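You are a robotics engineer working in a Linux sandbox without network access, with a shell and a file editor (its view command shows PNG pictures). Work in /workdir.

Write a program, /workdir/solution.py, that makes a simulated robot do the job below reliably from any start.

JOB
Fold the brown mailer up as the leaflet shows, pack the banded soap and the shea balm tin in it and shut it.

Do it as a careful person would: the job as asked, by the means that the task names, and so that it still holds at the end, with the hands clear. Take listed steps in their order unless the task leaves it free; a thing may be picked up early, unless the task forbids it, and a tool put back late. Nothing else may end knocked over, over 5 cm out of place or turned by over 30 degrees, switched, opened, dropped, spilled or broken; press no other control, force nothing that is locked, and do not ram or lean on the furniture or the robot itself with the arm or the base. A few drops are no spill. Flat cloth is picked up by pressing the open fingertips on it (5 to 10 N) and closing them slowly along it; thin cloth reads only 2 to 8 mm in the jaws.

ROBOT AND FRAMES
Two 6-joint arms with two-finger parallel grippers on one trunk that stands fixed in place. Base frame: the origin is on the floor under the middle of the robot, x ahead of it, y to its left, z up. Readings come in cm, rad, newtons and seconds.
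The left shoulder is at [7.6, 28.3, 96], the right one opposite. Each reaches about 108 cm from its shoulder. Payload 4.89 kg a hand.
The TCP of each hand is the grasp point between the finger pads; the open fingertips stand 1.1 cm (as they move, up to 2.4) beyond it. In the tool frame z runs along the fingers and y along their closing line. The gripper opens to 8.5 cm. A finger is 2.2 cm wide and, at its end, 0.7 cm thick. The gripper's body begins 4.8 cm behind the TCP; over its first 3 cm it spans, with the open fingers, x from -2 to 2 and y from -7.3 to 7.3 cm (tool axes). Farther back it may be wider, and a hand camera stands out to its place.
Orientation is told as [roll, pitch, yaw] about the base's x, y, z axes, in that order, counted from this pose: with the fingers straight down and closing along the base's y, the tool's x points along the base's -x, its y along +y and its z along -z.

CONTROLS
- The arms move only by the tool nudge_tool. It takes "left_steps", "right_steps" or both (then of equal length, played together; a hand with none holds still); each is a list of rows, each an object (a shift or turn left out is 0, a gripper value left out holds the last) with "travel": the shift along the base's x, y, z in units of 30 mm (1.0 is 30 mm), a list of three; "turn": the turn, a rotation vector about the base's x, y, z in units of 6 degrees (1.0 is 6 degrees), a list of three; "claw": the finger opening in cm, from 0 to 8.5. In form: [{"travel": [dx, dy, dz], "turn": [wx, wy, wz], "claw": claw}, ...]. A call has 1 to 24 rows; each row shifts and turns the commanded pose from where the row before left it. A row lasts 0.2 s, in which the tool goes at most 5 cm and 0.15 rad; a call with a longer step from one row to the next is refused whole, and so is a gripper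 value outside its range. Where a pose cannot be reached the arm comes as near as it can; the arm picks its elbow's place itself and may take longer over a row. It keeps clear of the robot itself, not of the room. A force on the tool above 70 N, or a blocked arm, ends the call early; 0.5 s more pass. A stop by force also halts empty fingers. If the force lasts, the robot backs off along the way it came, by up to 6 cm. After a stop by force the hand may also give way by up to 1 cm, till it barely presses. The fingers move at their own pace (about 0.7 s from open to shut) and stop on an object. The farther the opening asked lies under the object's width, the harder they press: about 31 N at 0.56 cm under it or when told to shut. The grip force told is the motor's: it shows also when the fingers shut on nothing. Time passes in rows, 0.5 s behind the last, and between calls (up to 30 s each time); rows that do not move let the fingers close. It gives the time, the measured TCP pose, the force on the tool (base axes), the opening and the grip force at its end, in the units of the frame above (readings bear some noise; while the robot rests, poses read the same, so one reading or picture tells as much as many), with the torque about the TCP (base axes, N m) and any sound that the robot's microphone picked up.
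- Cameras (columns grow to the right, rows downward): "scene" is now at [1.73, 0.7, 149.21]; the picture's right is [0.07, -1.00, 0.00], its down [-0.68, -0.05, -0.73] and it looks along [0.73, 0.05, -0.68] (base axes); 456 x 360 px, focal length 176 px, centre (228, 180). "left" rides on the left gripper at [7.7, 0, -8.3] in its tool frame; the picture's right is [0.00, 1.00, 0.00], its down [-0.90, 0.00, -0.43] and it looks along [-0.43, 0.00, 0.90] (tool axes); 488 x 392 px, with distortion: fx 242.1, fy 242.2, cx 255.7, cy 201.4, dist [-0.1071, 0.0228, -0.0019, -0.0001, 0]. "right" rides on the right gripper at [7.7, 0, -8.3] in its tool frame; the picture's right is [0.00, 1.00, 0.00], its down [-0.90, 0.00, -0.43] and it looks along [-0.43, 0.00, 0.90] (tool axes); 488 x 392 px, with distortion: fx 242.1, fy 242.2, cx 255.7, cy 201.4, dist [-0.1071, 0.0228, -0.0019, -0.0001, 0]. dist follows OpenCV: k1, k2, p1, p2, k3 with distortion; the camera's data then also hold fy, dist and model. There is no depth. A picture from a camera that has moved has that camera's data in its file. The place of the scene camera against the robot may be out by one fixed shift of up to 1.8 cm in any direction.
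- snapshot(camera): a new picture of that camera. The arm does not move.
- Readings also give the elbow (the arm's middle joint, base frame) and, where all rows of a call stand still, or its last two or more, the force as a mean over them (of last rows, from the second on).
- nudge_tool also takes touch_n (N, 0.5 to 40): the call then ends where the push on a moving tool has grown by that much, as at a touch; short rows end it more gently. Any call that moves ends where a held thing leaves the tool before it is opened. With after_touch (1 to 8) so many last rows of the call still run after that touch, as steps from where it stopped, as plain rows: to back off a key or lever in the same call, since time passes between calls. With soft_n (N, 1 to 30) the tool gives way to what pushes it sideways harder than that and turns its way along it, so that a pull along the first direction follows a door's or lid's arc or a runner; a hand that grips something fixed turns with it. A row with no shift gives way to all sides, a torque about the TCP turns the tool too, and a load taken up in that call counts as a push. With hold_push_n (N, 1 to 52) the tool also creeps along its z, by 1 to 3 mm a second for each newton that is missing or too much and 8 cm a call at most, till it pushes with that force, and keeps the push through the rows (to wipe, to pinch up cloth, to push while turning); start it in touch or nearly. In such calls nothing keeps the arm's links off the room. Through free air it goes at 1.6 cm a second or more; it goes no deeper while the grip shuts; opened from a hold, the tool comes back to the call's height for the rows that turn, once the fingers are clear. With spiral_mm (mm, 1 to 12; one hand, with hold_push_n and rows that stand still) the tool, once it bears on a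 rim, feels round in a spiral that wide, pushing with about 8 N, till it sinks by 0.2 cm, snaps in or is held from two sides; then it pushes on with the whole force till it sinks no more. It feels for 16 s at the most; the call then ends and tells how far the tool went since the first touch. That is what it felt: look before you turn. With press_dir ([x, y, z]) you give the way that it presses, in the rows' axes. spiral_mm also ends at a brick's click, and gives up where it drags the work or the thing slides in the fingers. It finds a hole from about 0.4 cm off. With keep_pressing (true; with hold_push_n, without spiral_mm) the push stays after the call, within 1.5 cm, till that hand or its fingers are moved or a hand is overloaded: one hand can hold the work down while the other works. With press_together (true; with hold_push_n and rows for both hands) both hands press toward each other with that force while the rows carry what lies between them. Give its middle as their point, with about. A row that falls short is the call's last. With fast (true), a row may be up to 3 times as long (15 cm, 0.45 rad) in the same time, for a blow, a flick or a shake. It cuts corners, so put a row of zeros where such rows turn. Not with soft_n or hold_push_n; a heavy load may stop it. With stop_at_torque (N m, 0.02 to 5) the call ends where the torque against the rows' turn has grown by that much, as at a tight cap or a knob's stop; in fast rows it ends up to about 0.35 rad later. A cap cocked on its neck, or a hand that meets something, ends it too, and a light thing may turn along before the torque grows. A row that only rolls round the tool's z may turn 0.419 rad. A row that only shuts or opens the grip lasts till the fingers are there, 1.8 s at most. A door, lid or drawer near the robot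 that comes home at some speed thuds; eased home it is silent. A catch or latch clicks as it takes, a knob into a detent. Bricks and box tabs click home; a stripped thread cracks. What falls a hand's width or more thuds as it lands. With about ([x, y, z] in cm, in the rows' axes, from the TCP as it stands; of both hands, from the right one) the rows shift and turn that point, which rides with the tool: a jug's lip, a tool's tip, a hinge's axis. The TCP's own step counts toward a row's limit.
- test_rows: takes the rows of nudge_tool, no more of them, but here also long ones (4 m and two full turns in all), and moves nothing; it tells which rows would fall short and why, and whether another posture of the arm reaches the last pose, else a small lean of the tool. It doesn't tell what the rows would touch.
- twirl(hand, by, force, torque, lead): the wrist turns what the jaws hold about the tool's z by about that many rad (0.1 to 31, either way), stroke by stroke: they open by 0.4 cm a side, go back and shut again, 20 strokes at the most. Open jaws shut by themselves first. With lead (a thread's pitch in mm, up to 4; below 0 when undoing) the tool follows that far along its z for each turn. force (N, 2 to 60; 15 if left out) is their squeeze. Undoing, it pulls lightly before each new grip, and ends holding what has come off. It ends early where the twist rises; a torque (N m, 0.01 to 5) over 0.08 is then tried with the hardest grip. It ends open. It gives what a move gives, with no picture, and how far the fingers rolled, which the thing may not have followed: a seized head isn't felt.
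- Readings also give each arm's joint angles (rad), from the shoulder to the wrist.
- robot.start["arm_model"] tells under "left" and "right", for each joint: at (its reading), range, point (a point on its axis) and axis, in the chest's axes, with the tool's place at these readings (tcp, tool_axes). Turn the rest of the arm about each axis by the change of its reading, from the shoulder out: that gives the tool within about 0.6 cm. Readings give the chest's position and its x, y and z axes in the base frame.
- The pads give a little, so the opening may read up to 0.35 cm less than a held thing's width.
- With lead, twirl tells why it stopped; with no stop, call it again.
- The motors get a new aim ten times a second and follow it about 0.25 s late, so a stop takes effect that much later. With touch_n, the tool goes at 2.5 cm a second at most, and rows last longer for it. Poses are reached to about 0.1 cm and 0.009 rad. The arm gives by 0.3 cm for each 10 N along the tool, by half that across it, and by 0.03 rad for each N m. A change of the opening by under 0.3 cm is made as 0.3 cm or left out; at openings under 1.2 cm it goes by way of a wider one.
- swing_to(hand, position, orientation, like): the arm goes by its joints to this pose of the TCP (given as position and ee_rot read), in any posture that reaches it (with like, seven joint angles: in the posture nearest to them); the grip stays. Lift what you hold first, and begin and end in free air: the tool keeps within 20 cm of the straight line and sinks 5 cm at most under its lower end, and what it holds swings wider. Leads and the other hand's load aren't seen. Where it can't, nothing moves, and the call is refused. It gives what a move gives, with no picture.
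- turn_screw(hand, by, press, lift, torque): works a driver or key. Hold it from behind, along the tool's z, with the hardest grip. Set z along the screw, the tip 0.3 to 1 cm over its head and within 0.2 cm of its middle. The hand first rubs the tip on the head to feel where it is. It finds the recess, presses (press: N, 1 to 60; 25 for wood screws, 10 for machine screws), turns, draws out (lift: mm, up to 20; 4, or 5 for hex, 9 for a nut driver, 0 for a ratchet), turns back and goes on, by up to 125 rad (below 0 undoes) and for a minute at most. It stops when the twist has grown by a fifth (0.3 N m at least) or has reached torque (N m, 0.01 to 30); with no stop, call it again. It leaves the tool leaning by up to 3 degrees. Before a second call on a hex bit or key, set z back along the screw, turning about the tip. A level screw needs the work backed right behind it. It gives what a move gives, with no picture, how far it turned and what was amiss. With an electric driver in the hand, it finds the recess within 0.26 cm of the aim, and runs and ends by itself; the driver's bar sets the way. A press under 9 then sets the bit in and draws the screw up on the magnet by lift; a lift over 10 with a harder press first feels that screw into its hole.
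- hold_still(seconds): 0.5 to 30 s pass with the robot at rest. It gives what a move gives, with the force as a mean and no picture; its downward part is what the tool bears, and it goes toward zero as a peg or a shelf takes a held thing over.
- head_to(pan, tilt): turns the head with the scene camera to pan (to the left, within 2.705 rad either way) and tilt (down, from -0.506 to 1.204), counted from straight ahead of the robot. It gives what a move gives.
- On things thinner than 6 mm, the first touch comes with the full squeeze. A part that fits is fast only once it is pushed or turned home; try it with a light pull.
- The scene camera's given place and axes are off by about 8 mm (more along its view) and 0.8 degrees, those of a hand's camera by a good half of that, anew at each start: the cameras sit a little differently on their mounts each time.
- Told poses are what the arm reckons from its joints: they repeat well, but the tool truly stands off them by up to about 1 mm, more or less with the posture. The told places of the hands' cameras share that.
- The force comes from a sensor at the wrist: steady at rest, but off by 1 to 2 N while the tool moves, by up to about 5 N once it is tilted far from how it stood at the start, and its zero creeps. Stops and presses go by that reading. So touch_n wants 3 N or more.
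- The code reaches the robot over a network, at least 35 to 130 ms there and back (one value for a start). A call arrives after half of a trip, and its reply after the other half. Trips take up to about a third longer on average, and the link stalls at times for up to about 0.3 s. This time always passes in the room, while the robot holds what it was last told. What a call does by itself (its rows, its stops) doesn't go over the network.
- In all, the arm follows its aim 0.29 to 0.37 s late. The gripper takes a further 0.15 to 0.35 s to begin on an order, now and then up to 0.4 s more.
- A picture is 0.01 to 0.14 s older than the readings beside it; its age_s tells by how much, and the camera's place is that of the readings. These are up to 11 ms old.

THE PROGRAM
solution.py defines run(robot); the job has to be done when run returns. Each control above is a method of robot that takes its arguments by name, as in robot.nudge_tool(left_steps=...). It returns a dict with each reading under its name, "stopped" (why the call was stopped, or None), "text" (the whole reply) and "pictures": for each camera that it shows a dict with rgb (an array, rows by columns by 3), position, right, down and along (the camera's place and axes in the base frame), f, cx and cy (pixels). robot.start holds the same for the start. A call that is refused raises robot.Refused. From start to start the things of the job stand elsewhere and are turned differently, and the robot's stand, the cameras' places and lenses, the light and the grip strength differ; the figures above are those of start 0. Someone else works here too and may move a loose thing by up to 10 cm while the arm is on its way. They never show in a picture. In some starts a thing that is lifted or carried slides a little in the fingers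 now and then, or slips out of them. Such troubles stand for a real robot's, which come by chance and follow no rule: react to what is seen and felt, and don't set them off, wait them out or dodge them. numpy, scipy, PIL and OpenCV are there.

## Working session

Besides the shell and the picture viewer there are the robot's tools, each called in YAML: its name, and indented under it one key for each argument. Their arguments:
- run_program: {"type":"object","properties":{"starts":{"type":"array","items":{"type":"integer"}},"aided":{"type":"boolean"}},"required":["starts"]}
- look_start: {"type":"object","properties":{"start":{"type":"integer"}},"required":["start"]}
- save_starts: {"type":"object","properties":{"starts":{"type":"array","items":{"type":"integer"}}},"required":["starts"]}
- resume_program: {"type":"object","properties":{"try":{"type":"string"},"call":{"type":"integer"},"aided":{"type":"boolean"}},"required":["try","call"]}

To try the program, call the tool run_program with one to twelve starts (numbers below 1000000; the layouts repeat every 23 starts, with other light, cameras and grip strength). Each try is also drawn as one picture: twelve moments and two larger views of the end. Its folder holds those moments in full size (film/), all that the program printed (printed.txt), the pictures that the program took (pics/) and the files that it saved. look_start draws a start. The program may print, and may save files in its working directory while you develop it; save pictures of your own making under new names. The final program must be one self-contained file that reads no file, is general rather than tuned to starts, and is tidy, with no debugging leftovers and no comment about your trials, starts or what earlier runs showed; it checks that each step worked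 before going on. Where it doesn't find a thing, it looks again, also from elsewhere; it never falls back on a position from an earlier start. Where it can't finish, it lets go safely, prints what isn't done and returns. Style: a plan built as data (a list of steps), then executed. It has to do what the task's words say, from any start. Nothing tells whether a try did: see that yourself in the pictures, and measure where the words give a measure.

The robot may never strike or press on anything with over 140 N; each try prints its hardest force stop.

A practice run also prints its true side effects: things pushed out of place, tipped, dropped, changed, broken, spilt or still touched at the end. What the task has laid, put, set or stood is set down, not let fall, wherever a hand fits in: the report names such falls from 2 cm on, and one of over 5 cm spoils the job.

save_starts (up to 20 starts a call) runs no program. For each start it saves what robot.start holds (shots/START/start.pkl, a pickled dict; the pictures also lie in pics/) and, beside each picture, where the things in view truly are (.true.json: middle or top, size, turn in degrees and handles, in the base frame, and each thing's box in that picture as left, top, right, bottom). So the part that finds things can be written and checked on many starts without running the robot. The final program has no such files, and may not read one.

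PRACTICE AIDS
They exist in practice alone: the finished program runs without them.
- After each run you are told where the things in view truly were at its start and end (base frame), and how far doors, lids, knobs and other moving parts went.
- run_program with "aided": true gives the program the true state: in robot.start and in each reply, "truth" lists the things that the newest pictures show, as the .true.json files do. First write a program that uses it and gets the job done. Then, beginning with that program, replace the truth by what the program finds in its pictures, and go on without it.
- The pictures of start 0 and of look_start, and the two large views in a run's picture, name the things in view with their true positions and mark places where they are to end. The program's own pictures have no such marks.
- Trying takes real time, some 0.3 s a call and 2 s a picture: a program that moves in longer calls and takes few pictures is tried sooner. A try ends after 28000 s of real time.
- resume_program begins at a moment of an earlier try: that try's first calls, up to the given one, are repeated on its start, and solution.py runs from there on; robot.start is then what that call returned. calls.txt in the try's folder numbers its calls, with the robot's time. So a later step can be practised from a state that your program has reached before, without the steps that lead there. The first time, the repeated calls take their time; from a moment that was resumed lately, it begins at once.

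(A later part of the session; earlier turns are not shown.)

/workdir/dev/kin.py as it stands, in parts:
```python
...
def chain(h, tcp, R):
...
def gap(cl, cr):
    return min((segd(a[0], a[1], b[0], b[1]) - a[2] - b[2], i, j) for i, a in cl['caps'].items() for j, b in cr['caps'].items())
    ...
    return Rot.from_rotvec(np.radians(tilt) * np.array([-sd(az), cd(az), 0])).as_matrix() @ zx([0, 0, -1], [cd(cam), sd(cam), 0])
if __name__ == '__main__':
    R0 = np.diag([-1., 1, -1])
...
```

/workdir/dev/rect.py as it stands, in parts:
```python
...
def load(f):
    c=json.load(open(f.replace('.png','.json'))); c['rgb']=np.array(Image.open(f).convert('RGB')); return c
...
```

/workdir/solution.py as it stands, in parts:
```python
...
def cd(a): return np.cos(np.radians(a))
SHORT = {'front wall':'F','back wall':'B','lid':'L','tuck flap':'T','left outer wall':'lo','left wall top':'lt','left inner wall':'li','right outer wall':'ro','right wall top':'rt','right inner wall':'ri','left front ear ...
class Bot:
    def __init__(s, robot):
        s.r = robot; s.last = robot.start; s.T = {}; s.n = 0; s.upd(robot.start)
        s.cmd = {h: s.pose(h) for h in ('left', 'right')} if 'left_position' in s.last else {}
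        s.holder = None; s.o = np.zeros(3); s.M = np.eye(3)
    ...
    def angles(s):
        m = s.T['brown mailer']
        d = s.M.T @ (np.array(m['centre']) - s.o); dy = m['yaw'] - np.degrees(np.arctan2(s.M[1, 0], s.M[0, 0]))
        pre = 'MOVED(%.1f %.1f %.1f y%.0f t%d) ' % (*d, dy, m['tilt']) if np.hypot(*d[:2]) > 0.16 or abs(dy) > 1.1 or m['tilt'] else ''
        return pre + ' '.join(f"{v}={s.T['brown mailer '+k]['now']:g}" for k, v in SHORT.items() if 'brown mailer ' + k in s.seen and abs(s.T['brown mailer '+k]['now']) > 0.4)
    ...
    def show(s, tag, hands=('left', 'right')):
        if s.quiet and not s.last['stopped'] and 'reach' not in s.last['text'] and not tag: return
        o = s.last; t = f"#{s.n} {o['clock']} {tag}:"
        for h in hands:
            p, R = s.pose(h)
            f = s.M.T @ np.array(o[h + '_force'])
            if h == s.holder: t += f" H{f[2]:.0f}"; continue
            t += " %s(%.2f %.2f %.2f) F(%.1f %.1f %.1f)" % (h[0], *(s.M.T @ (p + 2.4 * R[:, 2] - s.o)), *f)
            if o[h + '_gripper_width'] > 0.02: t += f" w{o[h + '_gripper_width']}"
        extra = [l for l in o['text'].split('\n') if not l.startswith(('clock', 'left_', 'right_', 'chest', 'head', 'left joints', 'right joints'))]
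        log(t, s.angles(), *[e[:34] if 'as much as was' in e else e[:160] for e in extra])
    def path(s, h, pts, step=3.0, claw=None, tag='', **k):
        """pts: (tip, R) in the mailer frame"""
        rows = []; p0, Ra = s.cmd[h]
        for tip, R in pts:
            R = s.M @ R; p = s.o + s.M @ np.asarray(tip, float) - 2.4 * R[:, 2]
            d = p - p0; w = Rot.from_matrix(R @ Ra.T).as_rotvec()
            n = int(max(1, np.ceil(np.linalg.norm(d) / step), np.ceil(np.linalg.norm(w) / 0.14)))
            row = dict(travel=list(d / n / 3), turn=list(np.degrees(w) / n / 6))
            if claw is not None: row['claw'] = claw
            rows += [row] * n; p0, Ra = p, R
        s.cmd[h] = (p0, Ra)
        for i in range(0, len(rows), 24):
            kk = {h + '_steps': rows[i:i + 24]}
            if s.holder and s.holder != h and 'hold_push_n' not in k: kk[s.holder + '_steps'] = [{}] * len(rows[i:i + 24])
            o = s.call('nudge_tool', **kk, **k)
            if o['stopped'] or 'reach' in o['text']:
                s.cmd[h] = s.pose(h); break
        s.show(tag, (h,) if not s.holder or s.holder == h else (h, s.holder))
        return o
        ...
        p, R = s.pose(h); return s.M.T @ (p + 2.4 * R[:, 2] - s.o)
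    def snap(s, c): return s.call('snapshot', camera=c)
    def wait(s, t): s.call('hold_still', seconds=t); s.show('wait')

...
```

```bash
cd /workdir
cat > dev/lib2.py <<'EOF'
import numpy as np, cv2, json, pickle, time
from scipy.spatial.transform import Rotation as Rot
LOG = open('log.txt', 'w')
def log(*a):
    print(*a, file=LOG); LOG.flush()
np.set_printoptions(precision=2, suppress=True)
DOWN = np.diag([-1.0, 1.0, -1.0])
X, Y, Z = np.eye(3)
HANDS = ('left', 'right')
L, R_ = HANDS
class Trouble(Exception): pass
def vec(*a): return np.array(a, float)
def unit(v):
    v = np.asarray(v, float); return v / np.linalg.norm(v)
def zx(z, x):
    z = unit(z); x = np.asarray(x, float); x = unit(x - z * (x @ z))
    return np.column_stack([x, np.cross(z, x), z])
def rot(axis, d): return Rot.from_rotvec(np.radians(d) * np.asarray(axis, float)).as_matrix()
def rz(d): return rot(Z, d)
def sd(a): return np.sin(np.radians(a))
def cd(a): return np.cos(np.radians(a))
def lean(az, tilt, cam):
    return rot([-sd(az), cd(az), 0], tilt) @ zx(-Z, [cd(cam), sd(cam), 0])
def tip_length(w): return np.sqrt(5.7 ** 2 - (w / 2 - 0.6) ** 2) - 3.28
def wrist_roll(h, tcp, R):
    s = 1 if h == 'left' else -1
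    z = R[:, 2]; d = tcp - 24.2 * z - [6, 42 * s, 96]
    phi = np.arctan2(d[1], d[0]) + s * np.arcsin(min(1, 13.4 / np.hypot(d[0], d[1])))
    a5 = unit(np.cross(z, [-np.sin(phi), np.cos(phi), 0]))
    return np.arctan2(np.cross(a5, -R[:, 0]) @ z, a5 @ -R[:, 0])
SHORT = {'front wall':'F','back wall':'B','lid':'L','tuck flap':'T','left outer wall':'lo','left wall top':'lt','left inner wall':'li','right outer wall':'ro','right wall top':'rt','right inner wall':'ri','left front ear':'lfe','right front ear':'rfe','left back ear':'lbe','right back ear':'rbe','left lid wing':'lw','right lid wing':'rw'}
class Bot:
    """points are fingertip middles (for the opening last asked) in the mailer frame"""
    def __init__(s, robot):
        s.r = robot; s.last = robot.start; s.T = {}; s.n = 0; s.upd(robot.start); s.shown = {}
        if 'left_position' not in s.last: s.call('hold_still', seconds=0.5)
        s.cmd = {h: s.pose(h) for h in HANDS}
        s.claw = {h: min(8.5, max(0, s.last[h + '_gripper_width'])) for h in HANDS}
        s.holder = None; s.o = np.zeros(3); s.M = np.eye(3); s.dry = hasattr(robot, 'dry')  and robot.dry is True
    def upd(s, o):
        s.seen = set()
        for t in o.get('truth', []): s.T[t['name']] = t; s.seen.add(t['name'])
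    def pose(s, h):
        return np.array(s.last[h + '_position'], float), Rot.from_euler('xyz', s.last[h + '_ee_rot']).as_matrix() @ DOWN
    def call(s, name, **k):
        o = getattr(s.r, name)(**k); s.n += 1
        if 'left_position' in o: s.last = o
        s.upd(o)
        return o
    def ang(s, n): return s.T['brown mailer ' + {v: k for k, v in SHORT.items()}[n]]['now']
    def need(s, n, a):
        if not s.dry and s.ang(n) < a: raise Trouble(f'{n} under {a}')
    def angles(s, full=False):
        m = s.T['brown mailer']
        d = s.M.T @ (np.array(m['centre']) - s.o); dy = m['yaw'] - np.degrees(np.arctan2(s.M[1, 0], s.M[0, 0]))
        t = 'MOVED(%.1f %.1f %.1f y%.0f t%d) ' % (*d, dy, m['tilt']) if np.hypot(*d[:2]) > 0.16 or abs(dy) > 1.1 or m['tilt'] else ''
        for k, v in SHORT.items():
            if 'brown mailer ' + k in s.seen:
                a = s.T['brown mailer ' + k]['now']
                if abs(a - (0 if full else s.shown.get(v, 0))) > 0.9: t += f'{v}={a:.0f} '; s.shown[v] = a
        return t
    def tip(s, h):
        p, R = s.pose(h); return s.M.T @ (p + tip_length(s.claw[h]) * R[:, 2] - s.o)
    def here(s, h):
        p, R = s.cmd[h]; return s.M.T @ (p + tip_length(s.claw[h]) * R[:, 2] - s.o), s.M.T @ R
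    def force(s, h): return s.M.T @ np.array(s.last[h + '_force'])
    def show(s, tag, hands=HANDS):
        o = s.last; t = f"#{s.n} {o['clock']:.0f}s {tag}:"
        extra = [l for l in o['text'].split('\n') if l and not l.startswith(('clock', 'left_', 'right_', 'chest', 'head', 'left joints', 'right joints', 'stops so far'))]
        if not tag and not extra: return
        for h in hands:
            t += " %s(%.2f %.2f %.2f) F(%.1f %.1f %.1f)" % (h[0], *s.tip(h), *s.force(h))
            if o[h + '_gripper_width'] > 0.02: t += f" w{o[h + '_gripper_width']}"
        if s.holder and s.holder not in hands: t += f" H{s.force(s.holder)[2]:.0f}"
        log(t, s.angles(), *[e[:18] if 'as much as was' in e else e[:170] for e in extra])
    def rows(s, h, pts, step, claw):
        rows = []; p0, Ra = s.cmd[h]
        if claw is not None: s.claw[h] = claw
        for pt in pts:
            if len(pt) > 2: claw = s.claw[h] = pt[2]
            R = s.M @ pt[1]; p = s.o + s.M @ np.asarray(pt[0], float) - tip_length(s.claw[h]) * R[:, 2]
            w = Rot.from_matrix(R @ Ra.T).as_rotvec()
            q = np.unwrap([wrist_roll(h, p0 + t * (p - p0), Rot.from_rotvec(t * w).as_matrix() @ Ra) for t in np.linspace(0, 1, 5)])
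            spin = -2 * np.pi * np.round(q[-1] / (2 * np.pi))
            at = lambda t: Rot.from_rotvec(t * w).as_matrix() @ Ra @ rz(np.degrees(spin * t))
            if spin:
                c = np.cross(Ra[:, 2], R[:, 2]); w = c / (np.linalg.norm(c) + 1e-12) * np.arctan2(np.linalg.norm(c), Ra[:, 2] @ R[:, 2])
                tw = Rot.from_matrix((Rot.from_rotvec(w).as_matrix() @ Ra).T @ R).as_rotvec()[2]
                want = q[-1] + spin - q[0]; spin = tw + 2 * np.pi * np.round((want - tw) / (2 * np.pi))
            n = int(max(1, np.ceil(np.linalg.norm(p - p0) / step), np.ceil(np.hypot(np.linalg.norm(w), spin) / 0.14)))
            for i in range(n):
                row = dict(travel=list((p - p0) / n / 3), turn=list(np.degrees(Rot.from_matrix(at((i + 1) / n) @ at(i / n).T).as_rotvec()) / 6))
                if claw is not None: row['claw'] = float(claw)
                rows.append(row)
            p0, Ra = p, R
        s.cmd[h] = (p0, Ra)
        return rows
    def path(s, h, pts, step=3.5, claw=None, tag='', **k):
        rows = s.rows(h, pts, step, claw)
        if s.dry: s.r.tag = tag
        for i in range(0, len(rows), 24):
            kk = {h + '_steps': rows[i:i + 24]}
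            if s.holder and s.holder != h and 'hold_push_n' not in k: kk[s.holder + '_steps'] = [{}] * len(rows[i:i + 24])
            o = s.call('nudge_tool', **kk, **k)
            for g in HANDS:
                if g + '_steps' not in kk: s.cmd[g] = s.pose(g)
            if o['stopped'] or 'reach' in o['text']:
                s.cmd[h] = s.pose(h)
                if not (o['stopped'] and 'as much as was' in o['stopped']):
                    s.show(tag, (h,)); raise Trouble('stopped')
                break
        s.show(tag, (h,))
        return o
    def go(s, h, tip, R, **k): return s.path(h, [(tip, R)], **k)
    def shift(s, h, *ds, **k):
        p, R = s.here(h); return s.path(h, [(p + d, R) for d in np.cumsum(np.array(ds, float), 0)], **k)
    def grip(s, h, w, tag='grip'):
        p, R = s.here(h); return s.go(h, p + (tip_length(w) - tip_length(s.claw[h])) * R[:, 2], R, claw=w, tag=tag)
    def snap(s, c): return s.call('snapshot', camera=c)
    def wait(s, t): s.call('hold_still', seconds=t); s.show('wait')
    def refit(b):
        if b.dry and b.o.any(): return
        T = b.T; b.o = np.array(T['brown mailer']['centre'][:2] + [74.0])
        P, Q = [[0, 0]], [b.o[:2].copy()]
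        for n, p in (('left outer wall', (-8.8, 0)), ('right outer wall', (8.8, 0)), ('front wall', (0, -5.15)), ('back wall', (0, 5.15))):
            if 'brown mailer ' + n in b.seen: P.append(p); Q.append(T['brown mailer ' + n]['pivot'][:2])
        y = T['brown mailer']['yaw']
        if len(P) > 3:
            P = np.array(P) @ [1, 1j]; Q = np.array(Q) @ [1, 1j]
            y = np.clip(np.degrees(np.angle(np.vdot(P - P.mean(), Q - Q.mean()))), y - 0.5, y + 0.5)
            c = Q.mean() - P.mean() * np.exp(1j * np.radians(y)); b.o[:2] = c.real, c.imag
        b.M = rz(y)
    def hold(b, h, uv, R, claw=8.5, depth=1.8, z0=8, via=()):
        low = 1.1 * abs(R[2, 0]) + (0.7 + claw / 2) * abs(R[2, 1]); e = vec(*uv, 0)
        b.path(h, list(via) + [(e + z0 * Z, R), (e + (low + 0.8) * Z, R)], claw=claw)
        b.go(h, e + (low + 0.3 - depth) * Z, R, step=0.5, tag='hold'); b.holder = h
    def unhold(b, *ds):
        h = b.holder; b.holder = None; b.shift(h, *(ds or [9 * Z]), tag='unhold')
    def edge_lift(b, h, hinge, out, r, R, push=0.5, upto=60, half=1.1, via=(), z0=9):
        hinge = vec(*hinge, 0); out = vec(*out, 0)
        p = hinge + out * (r + half + 0.5)
        b.path(h, list(via) + [(p + z0 * Z, R), (p + 0.5 * Z, R), (p - 0.1 * Z, R), (p - 0.1 * Z, R), (hinge + out * (r + half - push) - 0.1 * Z, R)], claw=0, tag='preload')
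        pts = [(hinge + out * (r * cd(a) + half - push * np.interp(a, [12, 40], [1, 0])) + Z * (r * sd(a) * 0.9), R) for a in np.arange(5, upto + 1, 5)]
        b.path(h, pts, tag='arc')
def run(robot):
    t0 = time.time(); b = Bot(robot)
    try: main(b)
    except Trouble as e: log('TROUBLE', e)
    log('end', b.angles(True), 'real %.0f s' % (time.time() - t0))
EOF
cat > dev/mock.py <<'EOF'
import sys, os, json, pickle, importlib.util
import numpy as np
sys.path.insert(0, '/workdir/dev')
import kin
from scipy.spatial.transform import Rotation as Rot
DOWN = np.diag([-1.0, 1, -1])
def tip_length(w): return np.sqrt(5.7 ** 2 - (w / 2 - 0.6) ** 2) - 3.28
def hand_points(w):
    t = tip_length(w); P = []
    for sx in (-1, 1):
        for sy in (-1, 1):
            P += [(sx * 1.1, sy * (w / 2 + 0.7), t), (sx * 0.8, sy * (w / 2 + 1.3), t - 0.6), (sx * 1.35, sy * (w / 2 + 3.1), t - 5.0), (sx * 1.35, sy * 6.3, -7.5),
                  (7.7 + 1.5, sy * 2.2, -8.3 + sx * 1.3 - 1)]
    return np.array(P)
class Refused(Exception): pass
class Mock:
    dry = True; Refused = Refused
    def __init__(s, i):
        s.start = pickle.load(open(f'/workdir/shots/{i}/start.pkl', 'rb')); T = {}
        for c in ('scene', 'left', 'right'):
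            for t in json.load(open(f'/workdir/shots/{i}/pics/000_{c}.true.json'))['things']: T[t['name']] = t
        s.start['truth'] = list(T.values()); s.o = dict(s.start); s.tag = ''; s.n = 0; s.i = i; s.trace = []
        s.p = {h: np.array(s.o[h + '_position']) for h in ('left', 'right')}; s.R = {h: Rot.from_euler('xyz', s.o[h + '_ee_rot']).as_matrix() @ DOWN for h in s.p}; s.w = {h: 8.5 for h in s.p}
    def reply(s):
        for h in s.p:
            s.o[h + '_position'] = list(s.p[h]); s.o[h + '_ee_rot'] = list(Rot.from_matrix(s.R[h] @ DOWN).as_euler('xyz')); s.o[h + '_gripper_width'] = s.w[h]
        s.o['text'] = ''; s.n += 1; return dict(s.o)
    def nudge_tool(s, left_steps=None, right_steps=None, **k):
        rows = dict(left=left_steps, right=right_steps); bad = {}
        def note(key, v, lim, extra=''):
            if v < lim and (key not in bad or v < bad[key][0]): bad[key] = (v, extra)
        n = len(left_steps or right_steps); assert n <= 24
        for i in range(n):
            C = {}
            for h in s.p:
                if rows[h]:
                    r = rows[h][i]; d = np.array(r.get('travel', [0, 0, 0])) * 3; w = np.radians(np.array(r.get('turn', [0, 0, 0])) * 6.)
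                    assert np.linalg.norm(d) <= 5 and np.linalg.norm(w) <= 0.15, (d, w)
                    s.p[h] = s.p[h] + d; s.R[h] = Rot.from_rotvec(w).as_matrix() @ s.R[h]; s.w[h] = r.get('claw', s.w[h])
                c = C[h] = kin.chain(h, s.p[h], s.R[h])
                if rows[h] and any(rows[h]):
                    note(h + ' slack', c['slack'], 0.4); note(h + ' q6', 3.05 - abs(c['q6']), 0.06); note(h + ' sing', c['sing'], 18)
                    z = (s.p[h] + hand_points(s.w[h]) @ s.R[h].T)[:, 2] - 74
                    z = z.reshape(4, 5).min(0); note(h + ' low', min(z[2:]) - min(z[0], 0), 0.6, int(np.argmin(z[2:])))
                    for nm in ('w1', 'w2', 'w3', 'body'):
                        a, b, r = c['caps'][nm]; note(h + ' wrist low', min(a[2], b[2]) - r - 74, 3.5 if nm != 'body' else 0.3, nm)
            g = kin.gap(C['left'], C['right']); note('gap', g[0], 2.2, g[1:])
        s.trace.append((s.tag, {h: (s.p[h].copy(), s.R[h].copy(), s.w[h]) for h in s.p}))
        if bad: print(f'start {s.i} #{s.n + 1} {s.tag}:', '; '.join(f'{k} {v[0]:.1f} {v[1]}' for k, v in bad.items()))
        s.o['clock'] += 0.2 * n + 0.7
        return s.reply()
    def snapshot(s, camera): return s.reply()
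    def hold_still(s, seconds): return s.reply()
    def head_to(s, pan, tilt): return s.reply()
if __name__ == '__main__':
    os.chdir('/tmp')
    for i in sys.argv[1:]:
        spec = importlib.util.spec_from_file_location('sol', '/workdir/solution.py'); m = importlib.util.module_from_spec(spec); spec.loader.exec_module(m)
        r = Mock(int(i)); m.run(r); print('dry', i, 'done', r.n, 'calls %.0f s' % r.o['clock'])
EOF
cat > dev/go.sh <<'EOF'
#!/bin/bash
cd /workdir; f=$1; shift; cat dev/lib2.py $f > solution.py; python3 dev/mock.py "$@"
EOF
cat > dev/log.sh <<'EOF'
#!/bin/bash
cd /workdir; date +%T; d=$(ls -d runs/$1* | tail -1); echo $d; cat $d/log.txt
EOF
chmod +x dev/*.sh
cat > dev/e1.py <<'EOF'
def main(b):
    b.refit()
    b.hold('right', (2, 1.5), lean(-55, 38, 125))
    b.edge_lift('left', (-5, -5.15), (0, -1), 5.75, lean(180, 0, 270), upto=70)
    b.need('F', 30)
    b.shift('left', [0, -4, 0], [-8, 0, 5])
    b.unhold(); RR = lean(-90, 45, 180); U = 3
    b.go('right', [U, -16, 8], RR, claw=0)
    b.refit()
    b.hold('left', (0, 4), lean(90, 15, 90))
    b.path('right', [([U, -13, 1], RR), ([U, -9.5, 1.2], RR)])
    def at(a, r=4.0): return ([U, -5.15 - r * cd(a) - 0.7 * sd(a), 0.15 + r * sd(a) - 0.7 * cd(a)], RR)
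    for a in (110, 130, 150, 165, 176):
        b.path('right', [at(x) for x in np.linspace(45, a, 10)], tag=f'push{a}')
        b.path('right', [at(x) for x in np.linspace(a, 45, 8)], tag=f'back')
    b.snap('right')
    for a in (55, 30, 5):
        b.path('right', [([U, -10, 8], RR), ([U, -3, 8], RR)] + [([U, -5.15 - 4.8 * cd(x) + 0.7 * sd(x), 0.15 + 4.8 * sd(x) + 0.7 * cd(x)], RR) for x in np.linspace(110, a, 8)], tag=f'rev{a}')
        b.path('right', [([U, -5.15 - 5 * cd(x) + 0.7 * sd(x), 0.15 + 5 * sd(x) + 0.7 * cd(x)], RR) for x in np.linspace(a, 110, 5)] + [([U, -3, 8], RR)], tag='off')
EOF
dev/go.sh dev/e1.py 8
```

```text
start 8 #3 preload: gap 1.9 ('link', 'w2')
start 8 #4 arc: gap 1.8 ('link', 'body')
start 8 #7 : gap 0.6 ('link', 'cam')
dry 8 done 28 calls 70 s
```

```bash
cd /workdir && sed -i "s/(2, 1.5), lean/(2.6, 1.5), lean/; s/\[-8, 0, 5\]/[-14, 0, 5]/" dev/e1.py && dev/go.sh dev/e1.py 8
```

```text
dry 8 done 28 calls 71 s
```

run_program:
  starts: [8]
  aided: true

```text
start 8: the program ran to its end; ended at 13 s after 4 calls; force stops 0; side effects: soap mailer is still touched; picture: runs/015_start8/film.png
truly, at the start (base frame, cm): brown mailer middle [74.2, 25.9, 74.1], turned -27.0 degrees; banded soap middle [93.9, -1.0, 75.0], turned -136.0 degrees; brown mailer inside top [74.4, 26.2, 74.3], turned -27.0 degrees; shea balm tin middle [102.0, 15.3, 74.9], turned -10.0 degrees; brown mailer left back ear middle [68.2, 37.8, 74.1], turned to 0.0 degrees (shut 90.0, open 0.0); brown mailer left inner wall middle [58.0, 34.0, 74.1], turned to -0.0 degrees (shut 90.0, open 0.0); gift tray middle [53.0, 56.6, 75.4], turned -45.0 degrees; brown mailer left lid wing middle [72.6, 44.6, 74.1], turned to 0.0 degrees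 (shut 90.0, open 0.0); brown mailer left wall top middle [60.8, 32.6, 74.1], turned to -0.0 degrees (shut 90.0, open 0.0); brown mailer left outer wall middle [63.7, 31.2, 74.1], turned to -0.0 degrees (shut 90.0, open 0.0); brown mailer back wall middle [77.8, 33.1, 74.1], turned to -0.0 degrees (shut 90.0, open 0.0); brown mailer left front ear middle [61.1, 23.6, 74.1], turned to -0.0 degrees (shut 90.0, open 0.0); brown mailer lid middle [81.4, 40.1, 74.1], turned to -0.0 degrees (shut 90.0, open 0.0); brown mailer tuck flap middle [84.8, 46.8, 74.1], turned to -0.0 degrees (shut 90.0, open 0.0); brown mailer front wall middle [70.6, 18.7, 74.1], turned to 0.0 degrees (shut 90.0, open 0.0); brown mailer right lid wing middle [90.2, 35.7, 74.1], turned to 0.0 degrees (shut 90.0, open 0.0)
truly, at the end (base frame, cm): brown mailer middle [74.4, 26.1, 74.1], turned -28.0 degrees; banded soap middle [93.9, -1.0, 75.0], turned -136.0 degrees; brown mailer inside top [74.5, 26.4, 74.3], turned -28.0 degrees; brown mailer back wall middle [78.1, 33.2, 74.1], turned to 0.0 degrees (shut 90.0, open 0.0); brown mailer front wall middle [70.6, 19.0, 74.1], turned to 0.0 degrees (shut 90.0, open 0.0); brown mailer right outer wall middle [84.8, 20.6, 74.1], turned to 0.0 degrees (shut 90.0, open 0.0); brown mailer left front ear middle [61.2, 24.1, 74.2], turned to 0.0 degrees (shut 90.0, open 0.0); brown mailer right back ear middle [87.5, 28.1, 74.1], turned to 0.0 degrees (shut 90.0, open 0.0); brown mailer right front ear middle [80.2, 14.1, 74.2], turned to 0.0 degrees (shut 90.0, open 0.0); brown mailer right wall top middle [87.6, 19.1, 74.2], turned to -0.0 degrees (shut 90.0, open 0.0); brown mailer left outer wall middle [64.0, 31.5, 74.1], turned to 0.0 degrees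 (shut 90.0, open 0.0); brown mailer left wall top middle [61.1, 33.0, 74.2], turned to -0.0 degrees (shut 90.0, open 0.0); brown mailer right inner wall middle [90.4, 17.6, 74.2], turned to -0.0 degrees (shut 90.0, open 0.0); brown mailer lid middle [81.8, 40.2, 74.2], turned to -0.0 degrees (shut 90.0, open 0.0); brown mailer left back ear middle [68.5, 38.1, 74.2], turned to 0.0 degrees (shut 90.0, open 0.0); brown mailer right lid wing middle [90.5, 35.6, 74.2], turned to 0.0 degrees (shut 90.0, open 0.0)
truly, parts that move: brown mailer left back ear turns from 90 (shut) to 0 (open) degrees: 0 at the start, 0 to 0 on the way, 0 at the end; brown mailer left inner wall turns from 90 (shut) to 0 (open) degrees: -0 at the start, -0 to -0 on the way, -0 at the end; brown mailer left lid wing turns from 90 (shut) to 0 (open) degrees: 0 at the start, 0 to 0 on the way, 0 at the end; brown mailer left wall top turns from 90 (shut) to 0 (open) degrees: -0 at the start, -0 to -0 on the way, -0 at the end; brown mailer left outer wall turns from 90 (shut) to 0 (open) degrees: -0 at the start, -0 to -0 on the way, 0 at the end; brown mailer back wall turns from 90 (shut) to 0 (open) degrees: -0 at the start, -0 to -0 on the way, 0 at the end; brown mailer left front ear turns from 90 (shut) to 0 (open) degrees: -0 at the start, -0 to -0 on the way, 0 at the end; brown mailer lid turns from 90 (shut) to 0 (open) degrees: -0 at the start, -0 to -0 on the way, -0 at the end
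```

```bash
/workdir/dev/log.sh
```

```text
09:04:02
runs/015_start8
#2 6s hold: r(2.67 1.51 0.86) F(-5.6 -5.4 26.5) w8.56 
#3 10s preload: l(-4.99 -11.85 0.01) F(0.3 -11.0 4.9) H25 
#4 13s arc: l(-5.01 -8.18 4.82) F(-0.2 -0.1 0.0) H26 MOVED(0.1 0.3 0.1 y-2 t0) 
TROUBLE F under 30
end MOVED(0.1 0.3 0.1 y-2 t0)  real 13 s
```

```bash
cd /workdir && ls -la . dev && cat dev/lib2.py
```

```text
.:
total 48
drwxr-xr-x  8 agent agent  4096 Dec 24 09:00 .
drwxr-xr-x 22 root  root   4096 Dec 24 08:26 ..
drwxr-xr-x  2 agent agent  4096 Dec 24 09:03 dev
drwxr-xr-x  2 agent agent  4096 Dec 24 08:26 pics
drwxr-xr-x 15 agent agent  4096 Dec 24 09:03 runs
drwxr-xr-x 25 agent agent  4096 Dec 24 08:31 shots
-rw-r--r--  1 agent agent 10067 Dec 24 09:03 solution.py
drwxr-xr-x  3 agent agent  4096 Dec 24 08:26 start0
drwxr-xr-x  2 agent agent  4096 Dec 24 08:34 v

dev:
total 60
drwxr-xr-x 2 agent agent 4096 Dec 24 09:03 .
drwxr-xr-x 8 agent agent 4096 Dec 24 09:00 ..
-rw-r--r-- 1 agent agent 1143 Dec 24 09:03 e1.py
-rwxr-xr-x 1 agent agent   97 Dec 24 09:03 go.sh
-rw-r--r-- 1 agent agent 2759 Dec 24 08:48 kin.py
-rw-r--r-- 1 agent agent 1538 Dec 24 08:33 lib0.py
-rw-r--r-- 1 agent agent 6498 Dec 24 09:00 lib1.py
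-rw-r--r-- 1 agent agent 8924 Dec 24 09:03 lib2.py
-rwxr-xr-x 1 agent agent   90 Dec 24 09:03 log.sh
-rw-r--r-- 1 agent agent 3712 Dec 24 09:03 mock.py
-rw-r--r-- 1 agent agent  804 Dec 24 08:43 pics.py
-rw-r--r-- 1 agent agent 1108 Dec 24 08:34 rect.py
import numpy as np, cv2, json, pickle, time
from scipy.spatial.transform import Rotation as Rot
LOG = open('log.txt', 'w')
def log(*a):
    print(*a, file=LOG); LOG.flush()
np.set_printoptions(precision=2, suppress=True)
DOWN = np.diag([-1.0, 1.0, -1.0])
X, Y, Z = np.eye(3)
HANDS = ('left', 'right')
L, R_ = HANDS
class Trouble(Exception): pass
def vec(*a): return np.array(a, float)
def unit(v):
    v = np.asarray(v, float); return v / np.linalg.norm(v)
def zx(z, x):
    z = unit(z); x = np.asarray(x, float); x = unit(x - z * (x @ z))
    return np.column_stack([x, np.cross(z, x), z])
def rot(axis, d): return Rot.from_rotvec(np.radians(d) * np.asarray(axis, float)).as_matrix()
def rz(d): return rot(Z, d)
def sd(a): return np.sin(np.radians(a))
def cd(a): return np.cos(np.radians(a))
def lean(az, tilt, cam):
    return rot([-sd(az), cd(az), 0], tilt) @ zx(-Z, [cd(cam), sd(cam), 0])
def tip_length(w): return np.sqrt(5.7 ** 2 - (w / 2 - 0.6) ** 2) - 3.28
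def wrist_roll(h, tcp, R):
    s = 1 if h == 'left' else -1
    z = R[:, 2]; d = tcp - 24.2 * z - [6, 42 * s, 96]
    phi = np.arctan2(d[1], d[0]) + s * np.arcsin(min(1, 13.4 / np.hypot(d[0], d[1])))
    a5 = unit(np.cross(z, [-np.sin(phi), np.cos(phi), 0]))
    return np.arctan2(np.cross(a5, -R[:, 0]) @ z, a5 @ -R[:, 0])
SHORT = {'front wall':'F','back wall':'B','lid':'L','tuck flap':'T','left outer wall':'lo','left wall top':'lt','left inner wall':'li','right outer wall':'ro','right wall top':'rt','right inner wall':'ri','left front ear':'lfe','right front ear':'rfe','left back ear':'lbe','right back ear':'rbe','left lid wing':'lw','right lid wing':'rw'}
class Bot:
    """points are fingertip middles (for the opening last asked) in the mailer frame"""
    def __init__(s, robot):
        s.r = robot; s.last = robot.start; s.T = {}; s.n = 0; s.upd(robot.start); s.shown = {}
        if 'left_position' not in s.last: s.call('hold_still', seconds=0.5)
        s.cmd = {h: s.pose(h) for h in HANDS}
        s.claw = {h: min(8.5, max(0, s.last[h + '_gripper_width'])) for h in HANDS}
        s.holder = None; s.o = np.zeros(3); s.M = np.eye(3); s.dry = hasattr(robot, 'dry')  and robot.dry is True
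    def upd(s, o):
        s.seen = set()
        for t in o.get('truth', []): s.T[t['name']] = t; s.seen.add(t['name'])
    def pose(s, h):
        return np.array(s.last[h + '_position'], float), Rot.from_euler('xyz', s.last[h + '_ee_rot']).as_matrix() @ DOWN
    def call(s, name, **k):
        o = getattr(s.r, name)(**k); s.n += 1
        if 'left_position' in o: s.last = o
        s.upd(o)
        return o
    def ang(s, n): return s.T['brown mailer ' + {v: k for k, v in SHORT.items()}[n]]['now']
    def need(s, n, a):
        if not s.dry and s.ang(n) < a: raise Trouble(f'{n} under {a}')
    def angles(s, full=False):
        m = s.T['brown mailer']
        d = s.M.T @ (np.array(m['centre']) - s.o); dy = m['yaw'] - np.degrees(np.arctan2(s.M[1, 0], s.M[0, 0]))
        t = 'MOVED(%.1f %.1f %.1f y%.0f t%d) ' % (*d, dy, m['tilt']) if np.hypot(*d[:2]) > 0.16 or abs(dy) > 1.1 or m['tilt'] else ''
        for k, v in SHORT.items():
            if 'brown mailer ' + k in s.seen:
                a = s.T['brown mailer ' + k]['now']
                if abs(a - (0 if full else s.shown.get(v, 0))) > 0.9: t += f'{v}={a:.0f} '; s.shown[v] = a
        return t
    def tip(s, h):
        p, R = s.pose(h); return s.M.T @ (p + tip_length(s.claw[h]) * R[:, 2] - s.o)
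    def here(s, h):
        p, R = s.cmd[h]; return s.M.T @ (p + tip_length(s.claw[h]) * R[:, 2] - s.o), s.M.T @ R
    def force(s, h): return s.M.T @ np.array(s.last[h + '_force'])
    def show(s, tag, hands=HANDS):
        o = s.last; t = f"#{s.n} {o['clock']:.0f}s {tag}:"
        extra = [l for l in o['text'].split('\n') if l and not l.startswith(('clock', 'left_', 'right_', 'chest', 'head', 'left joints', 'right joints', 'stops so far'))]
        if not tag and not extra: return
        for h in hands:
            t += " %s(%.2f %.2f %.2f) F(%.1f %.1f %.1f)" % (h[0], *s.tip(h), *s.force(h))
            if o[h + '_gripper_width'] > 0.02: t += f" w{o[h + '_gripper_width']}"
        if s.holder and s.holder not in hands: t += f" H{s.force(s.holder)[2]:.0f}"
        log(t, s.angles(), *[e[:18] if 'as much as was' in e else e[:170] for e in extra])
    def rows(s, h, pts, step, claw):
        rows = []; p0, Ra = s.cmd[h]
        if claw is not None: s.claw[h] = claw
        for pt in pts:
            if len(pt) > 2: claw = s.claw[h] = pt[2]
            R = s.M @ pt[1]; p = s.o + s.M @ np.asarray(pt[0], float) - tip_length(s.claw[h]) * R[:, 2]
            w = Rot.from_matrix(R @ Ra.T).as_rotvec()
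            q = np.unwrap([wrist_roll(h, p0 + t * (p - p0), Rot.from_rotvec(t * w).as_matrix() @ Ra) for t in np.linspace(0, 1, 5)])
            spin = -2 * np.pi * np.round(q[-1] / (2 * np.pi))
            at = lambda t: Rot.from_rotvec(t * w).as_matrix() @ Ra @ rz(np.degrees(spin * t))
            if spin:
                c = np.cross(Ra[:, 2], R[:, 2]); w = c / (np.linalg.norm(c) + 1e-12) * np.arctan2(np.linalg.norm(c), Ra[:, 2] @ R[:, 2])
                tw = Rot.from_matrix((Rot.from_rotvec(w).as_matrix() @ Ra).T @ R).as_rotvec()[2]
                want = q[-1] + spin - q[0]; spin = tw + 2 * np.pi * np.round((want - tw) / (2 * np.pi))
            n = int(max(1, np.ceil(np.linalg.norm(p - p0) / step), np.ceil(np.hypot(np.linalg.norm(w), spin) / 0.14)))
            for i in range(n):
                row = dict(travel=list((p - p0) / n / 3), turn=list(np.degrees(Rot.from_matrix(at((i + 1) / n) @ at(i / n).T).as_rotvec()) / 6))
                if claw is not None: row['claw'] = float(claw)
                rows.append(row)
            p0, Ra = p, R
        s.cmd[h] = (p0, Ra)
        return rows
    def path(s, h, pts, step=3.5, claw=None, tag='', **k):
        rows = s.rows(h, pts, step, claw)
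        if s.dry: s.r.tag = tag
        for i in range(0, len(rows), 24):
            kk = {h + '_steps': rows[i:i + 24]}
            if s.holder and s.holder != h and 'hold_push_n' not in k: kk[s.holder + '_steps'] = [{}] * len(rows[i:i + 24])
            o = s.call('nudge_tool', **kk, **k)
            for g in HANDS:
                if g + '_steps' not in kk: s.cmd[g] = s.pose(g)
            if o['stopped'] or 'reach' in o['text']:
                s.cmd[h] = s.pose(h)
                if not (o['stopped'] and 'as much as was' in o['stopped']):
                    s.show(tag, (h,)); raise Trouble('stopped')
                break
        s.show(tag, (h,))
        return o
    def go(s, h, tip, R, **k): return s.path(h, [(tip, R)], **k)
    def shift(s, h, *ds, **k):
        p, R = s.here(h); return s.path(h, [(p + d, R) for d in np.cumsum(np.array(ds, float), 0)], **k)
    def grip(s, h, w, tag='grip'):
        p, R = s.here(h); return s.go(h, p + (tip_length(w) - tip_length(s.claw[h])) * R[:, 2], R, claw=w, tag=tag)
    def snap(s, c): return s.call('snapshot', camera=c)
    def wait(s, t): s.call('hold_still', seconds=t); s.show('wait')
    def refit(b):
        if b.dry and b.o.any(): return
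        T = b.T; b.o = np.array(T['brown mailer']['centre'][:2] + [74.0])
        P, Q = [[0, 0]], [b.o[:2].copy()]
        for n, p in (('left outer wall', (-8.8, 0)), ('right outer wall', (8.8, 0)), ('front wall', (0, -5.15)), ('back wall', (0, 5.15))):
            if 'brown mailer ' + n in b.seen: P.append(p); Q.append(T['brown mailer ' + n]['pivot'][:2])
        y = T['brown mailer']['yaw']
        if len(P) > 3:
            P = np.array(P) @ [1, 1j]; Q = np.array(Q) @ [1, 1j]
            y = np.clip(np.degrees(np.angle(np.vdot(P - P.mean(), Q - Q.mean()))), y - 0.5, y + 0.5)
            c = Q.mean() - P.mean() * np.exp(1j * np.radians(y)); b.o[:2] = c.real, c.imag
        b.M = rz(y)
    def hold(b, h, uv, R, claw=8.5, depth=1.8, z0=8, via=()):
        low = 1.1 * abs(R[2, 0]) + (0.7 + claw / 2) * abs(R[2, 1]); e = vec(*uv, 0)
        b.path(h, list(via) + [(e + z0 * Z, R), (e + (low + 0.8) * Z, R)], claw=claw)
        b.go(h, e + (low + 0.3 - depth) * Z, R, step=0.5, tag='hold'); b.holder = h
    def unhold(b, *ds):
        h = b.holder; b.holder = None; b.shift(h, *(ds or [9 * Z]), tag='unhold')
    def edge_lift(b, h, hinge, out, r, R, push=0.5, upto=60, half=1.1, via=(), z0=9):
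        hinge = vec(*hinge, 0); out = vec(*out, 0)
        p = hinge + out * (r + half + 0.5)
        b.path(h, list(via) + [(p + z0 * Z, R), (p + 0.5 * Z, R), (p - 0.1 * Z, R), (p - 0.1 * Z, R), (hinge + out * (r + half - push) - 0.1 * Z, R)], claw=0, tag='preload')
        pts = [(hinge + out * (r * cd(a) + half - push * np.interp(a, [12, 40], [1, 0])) + Z * (r * sd(a) * 0.9), R) for a in np.arange(5, upto + 1, 5)]
        b.path(h, pts, tag='arc')
def run(robot):
    t0 = time.time(); b = Bot(robot)
    try: main(b)
    except Trouble as e: log('TROUBLE', e)
    log('end', b.angles(True), 'real %.0f s' % (time.time() - t0))
```

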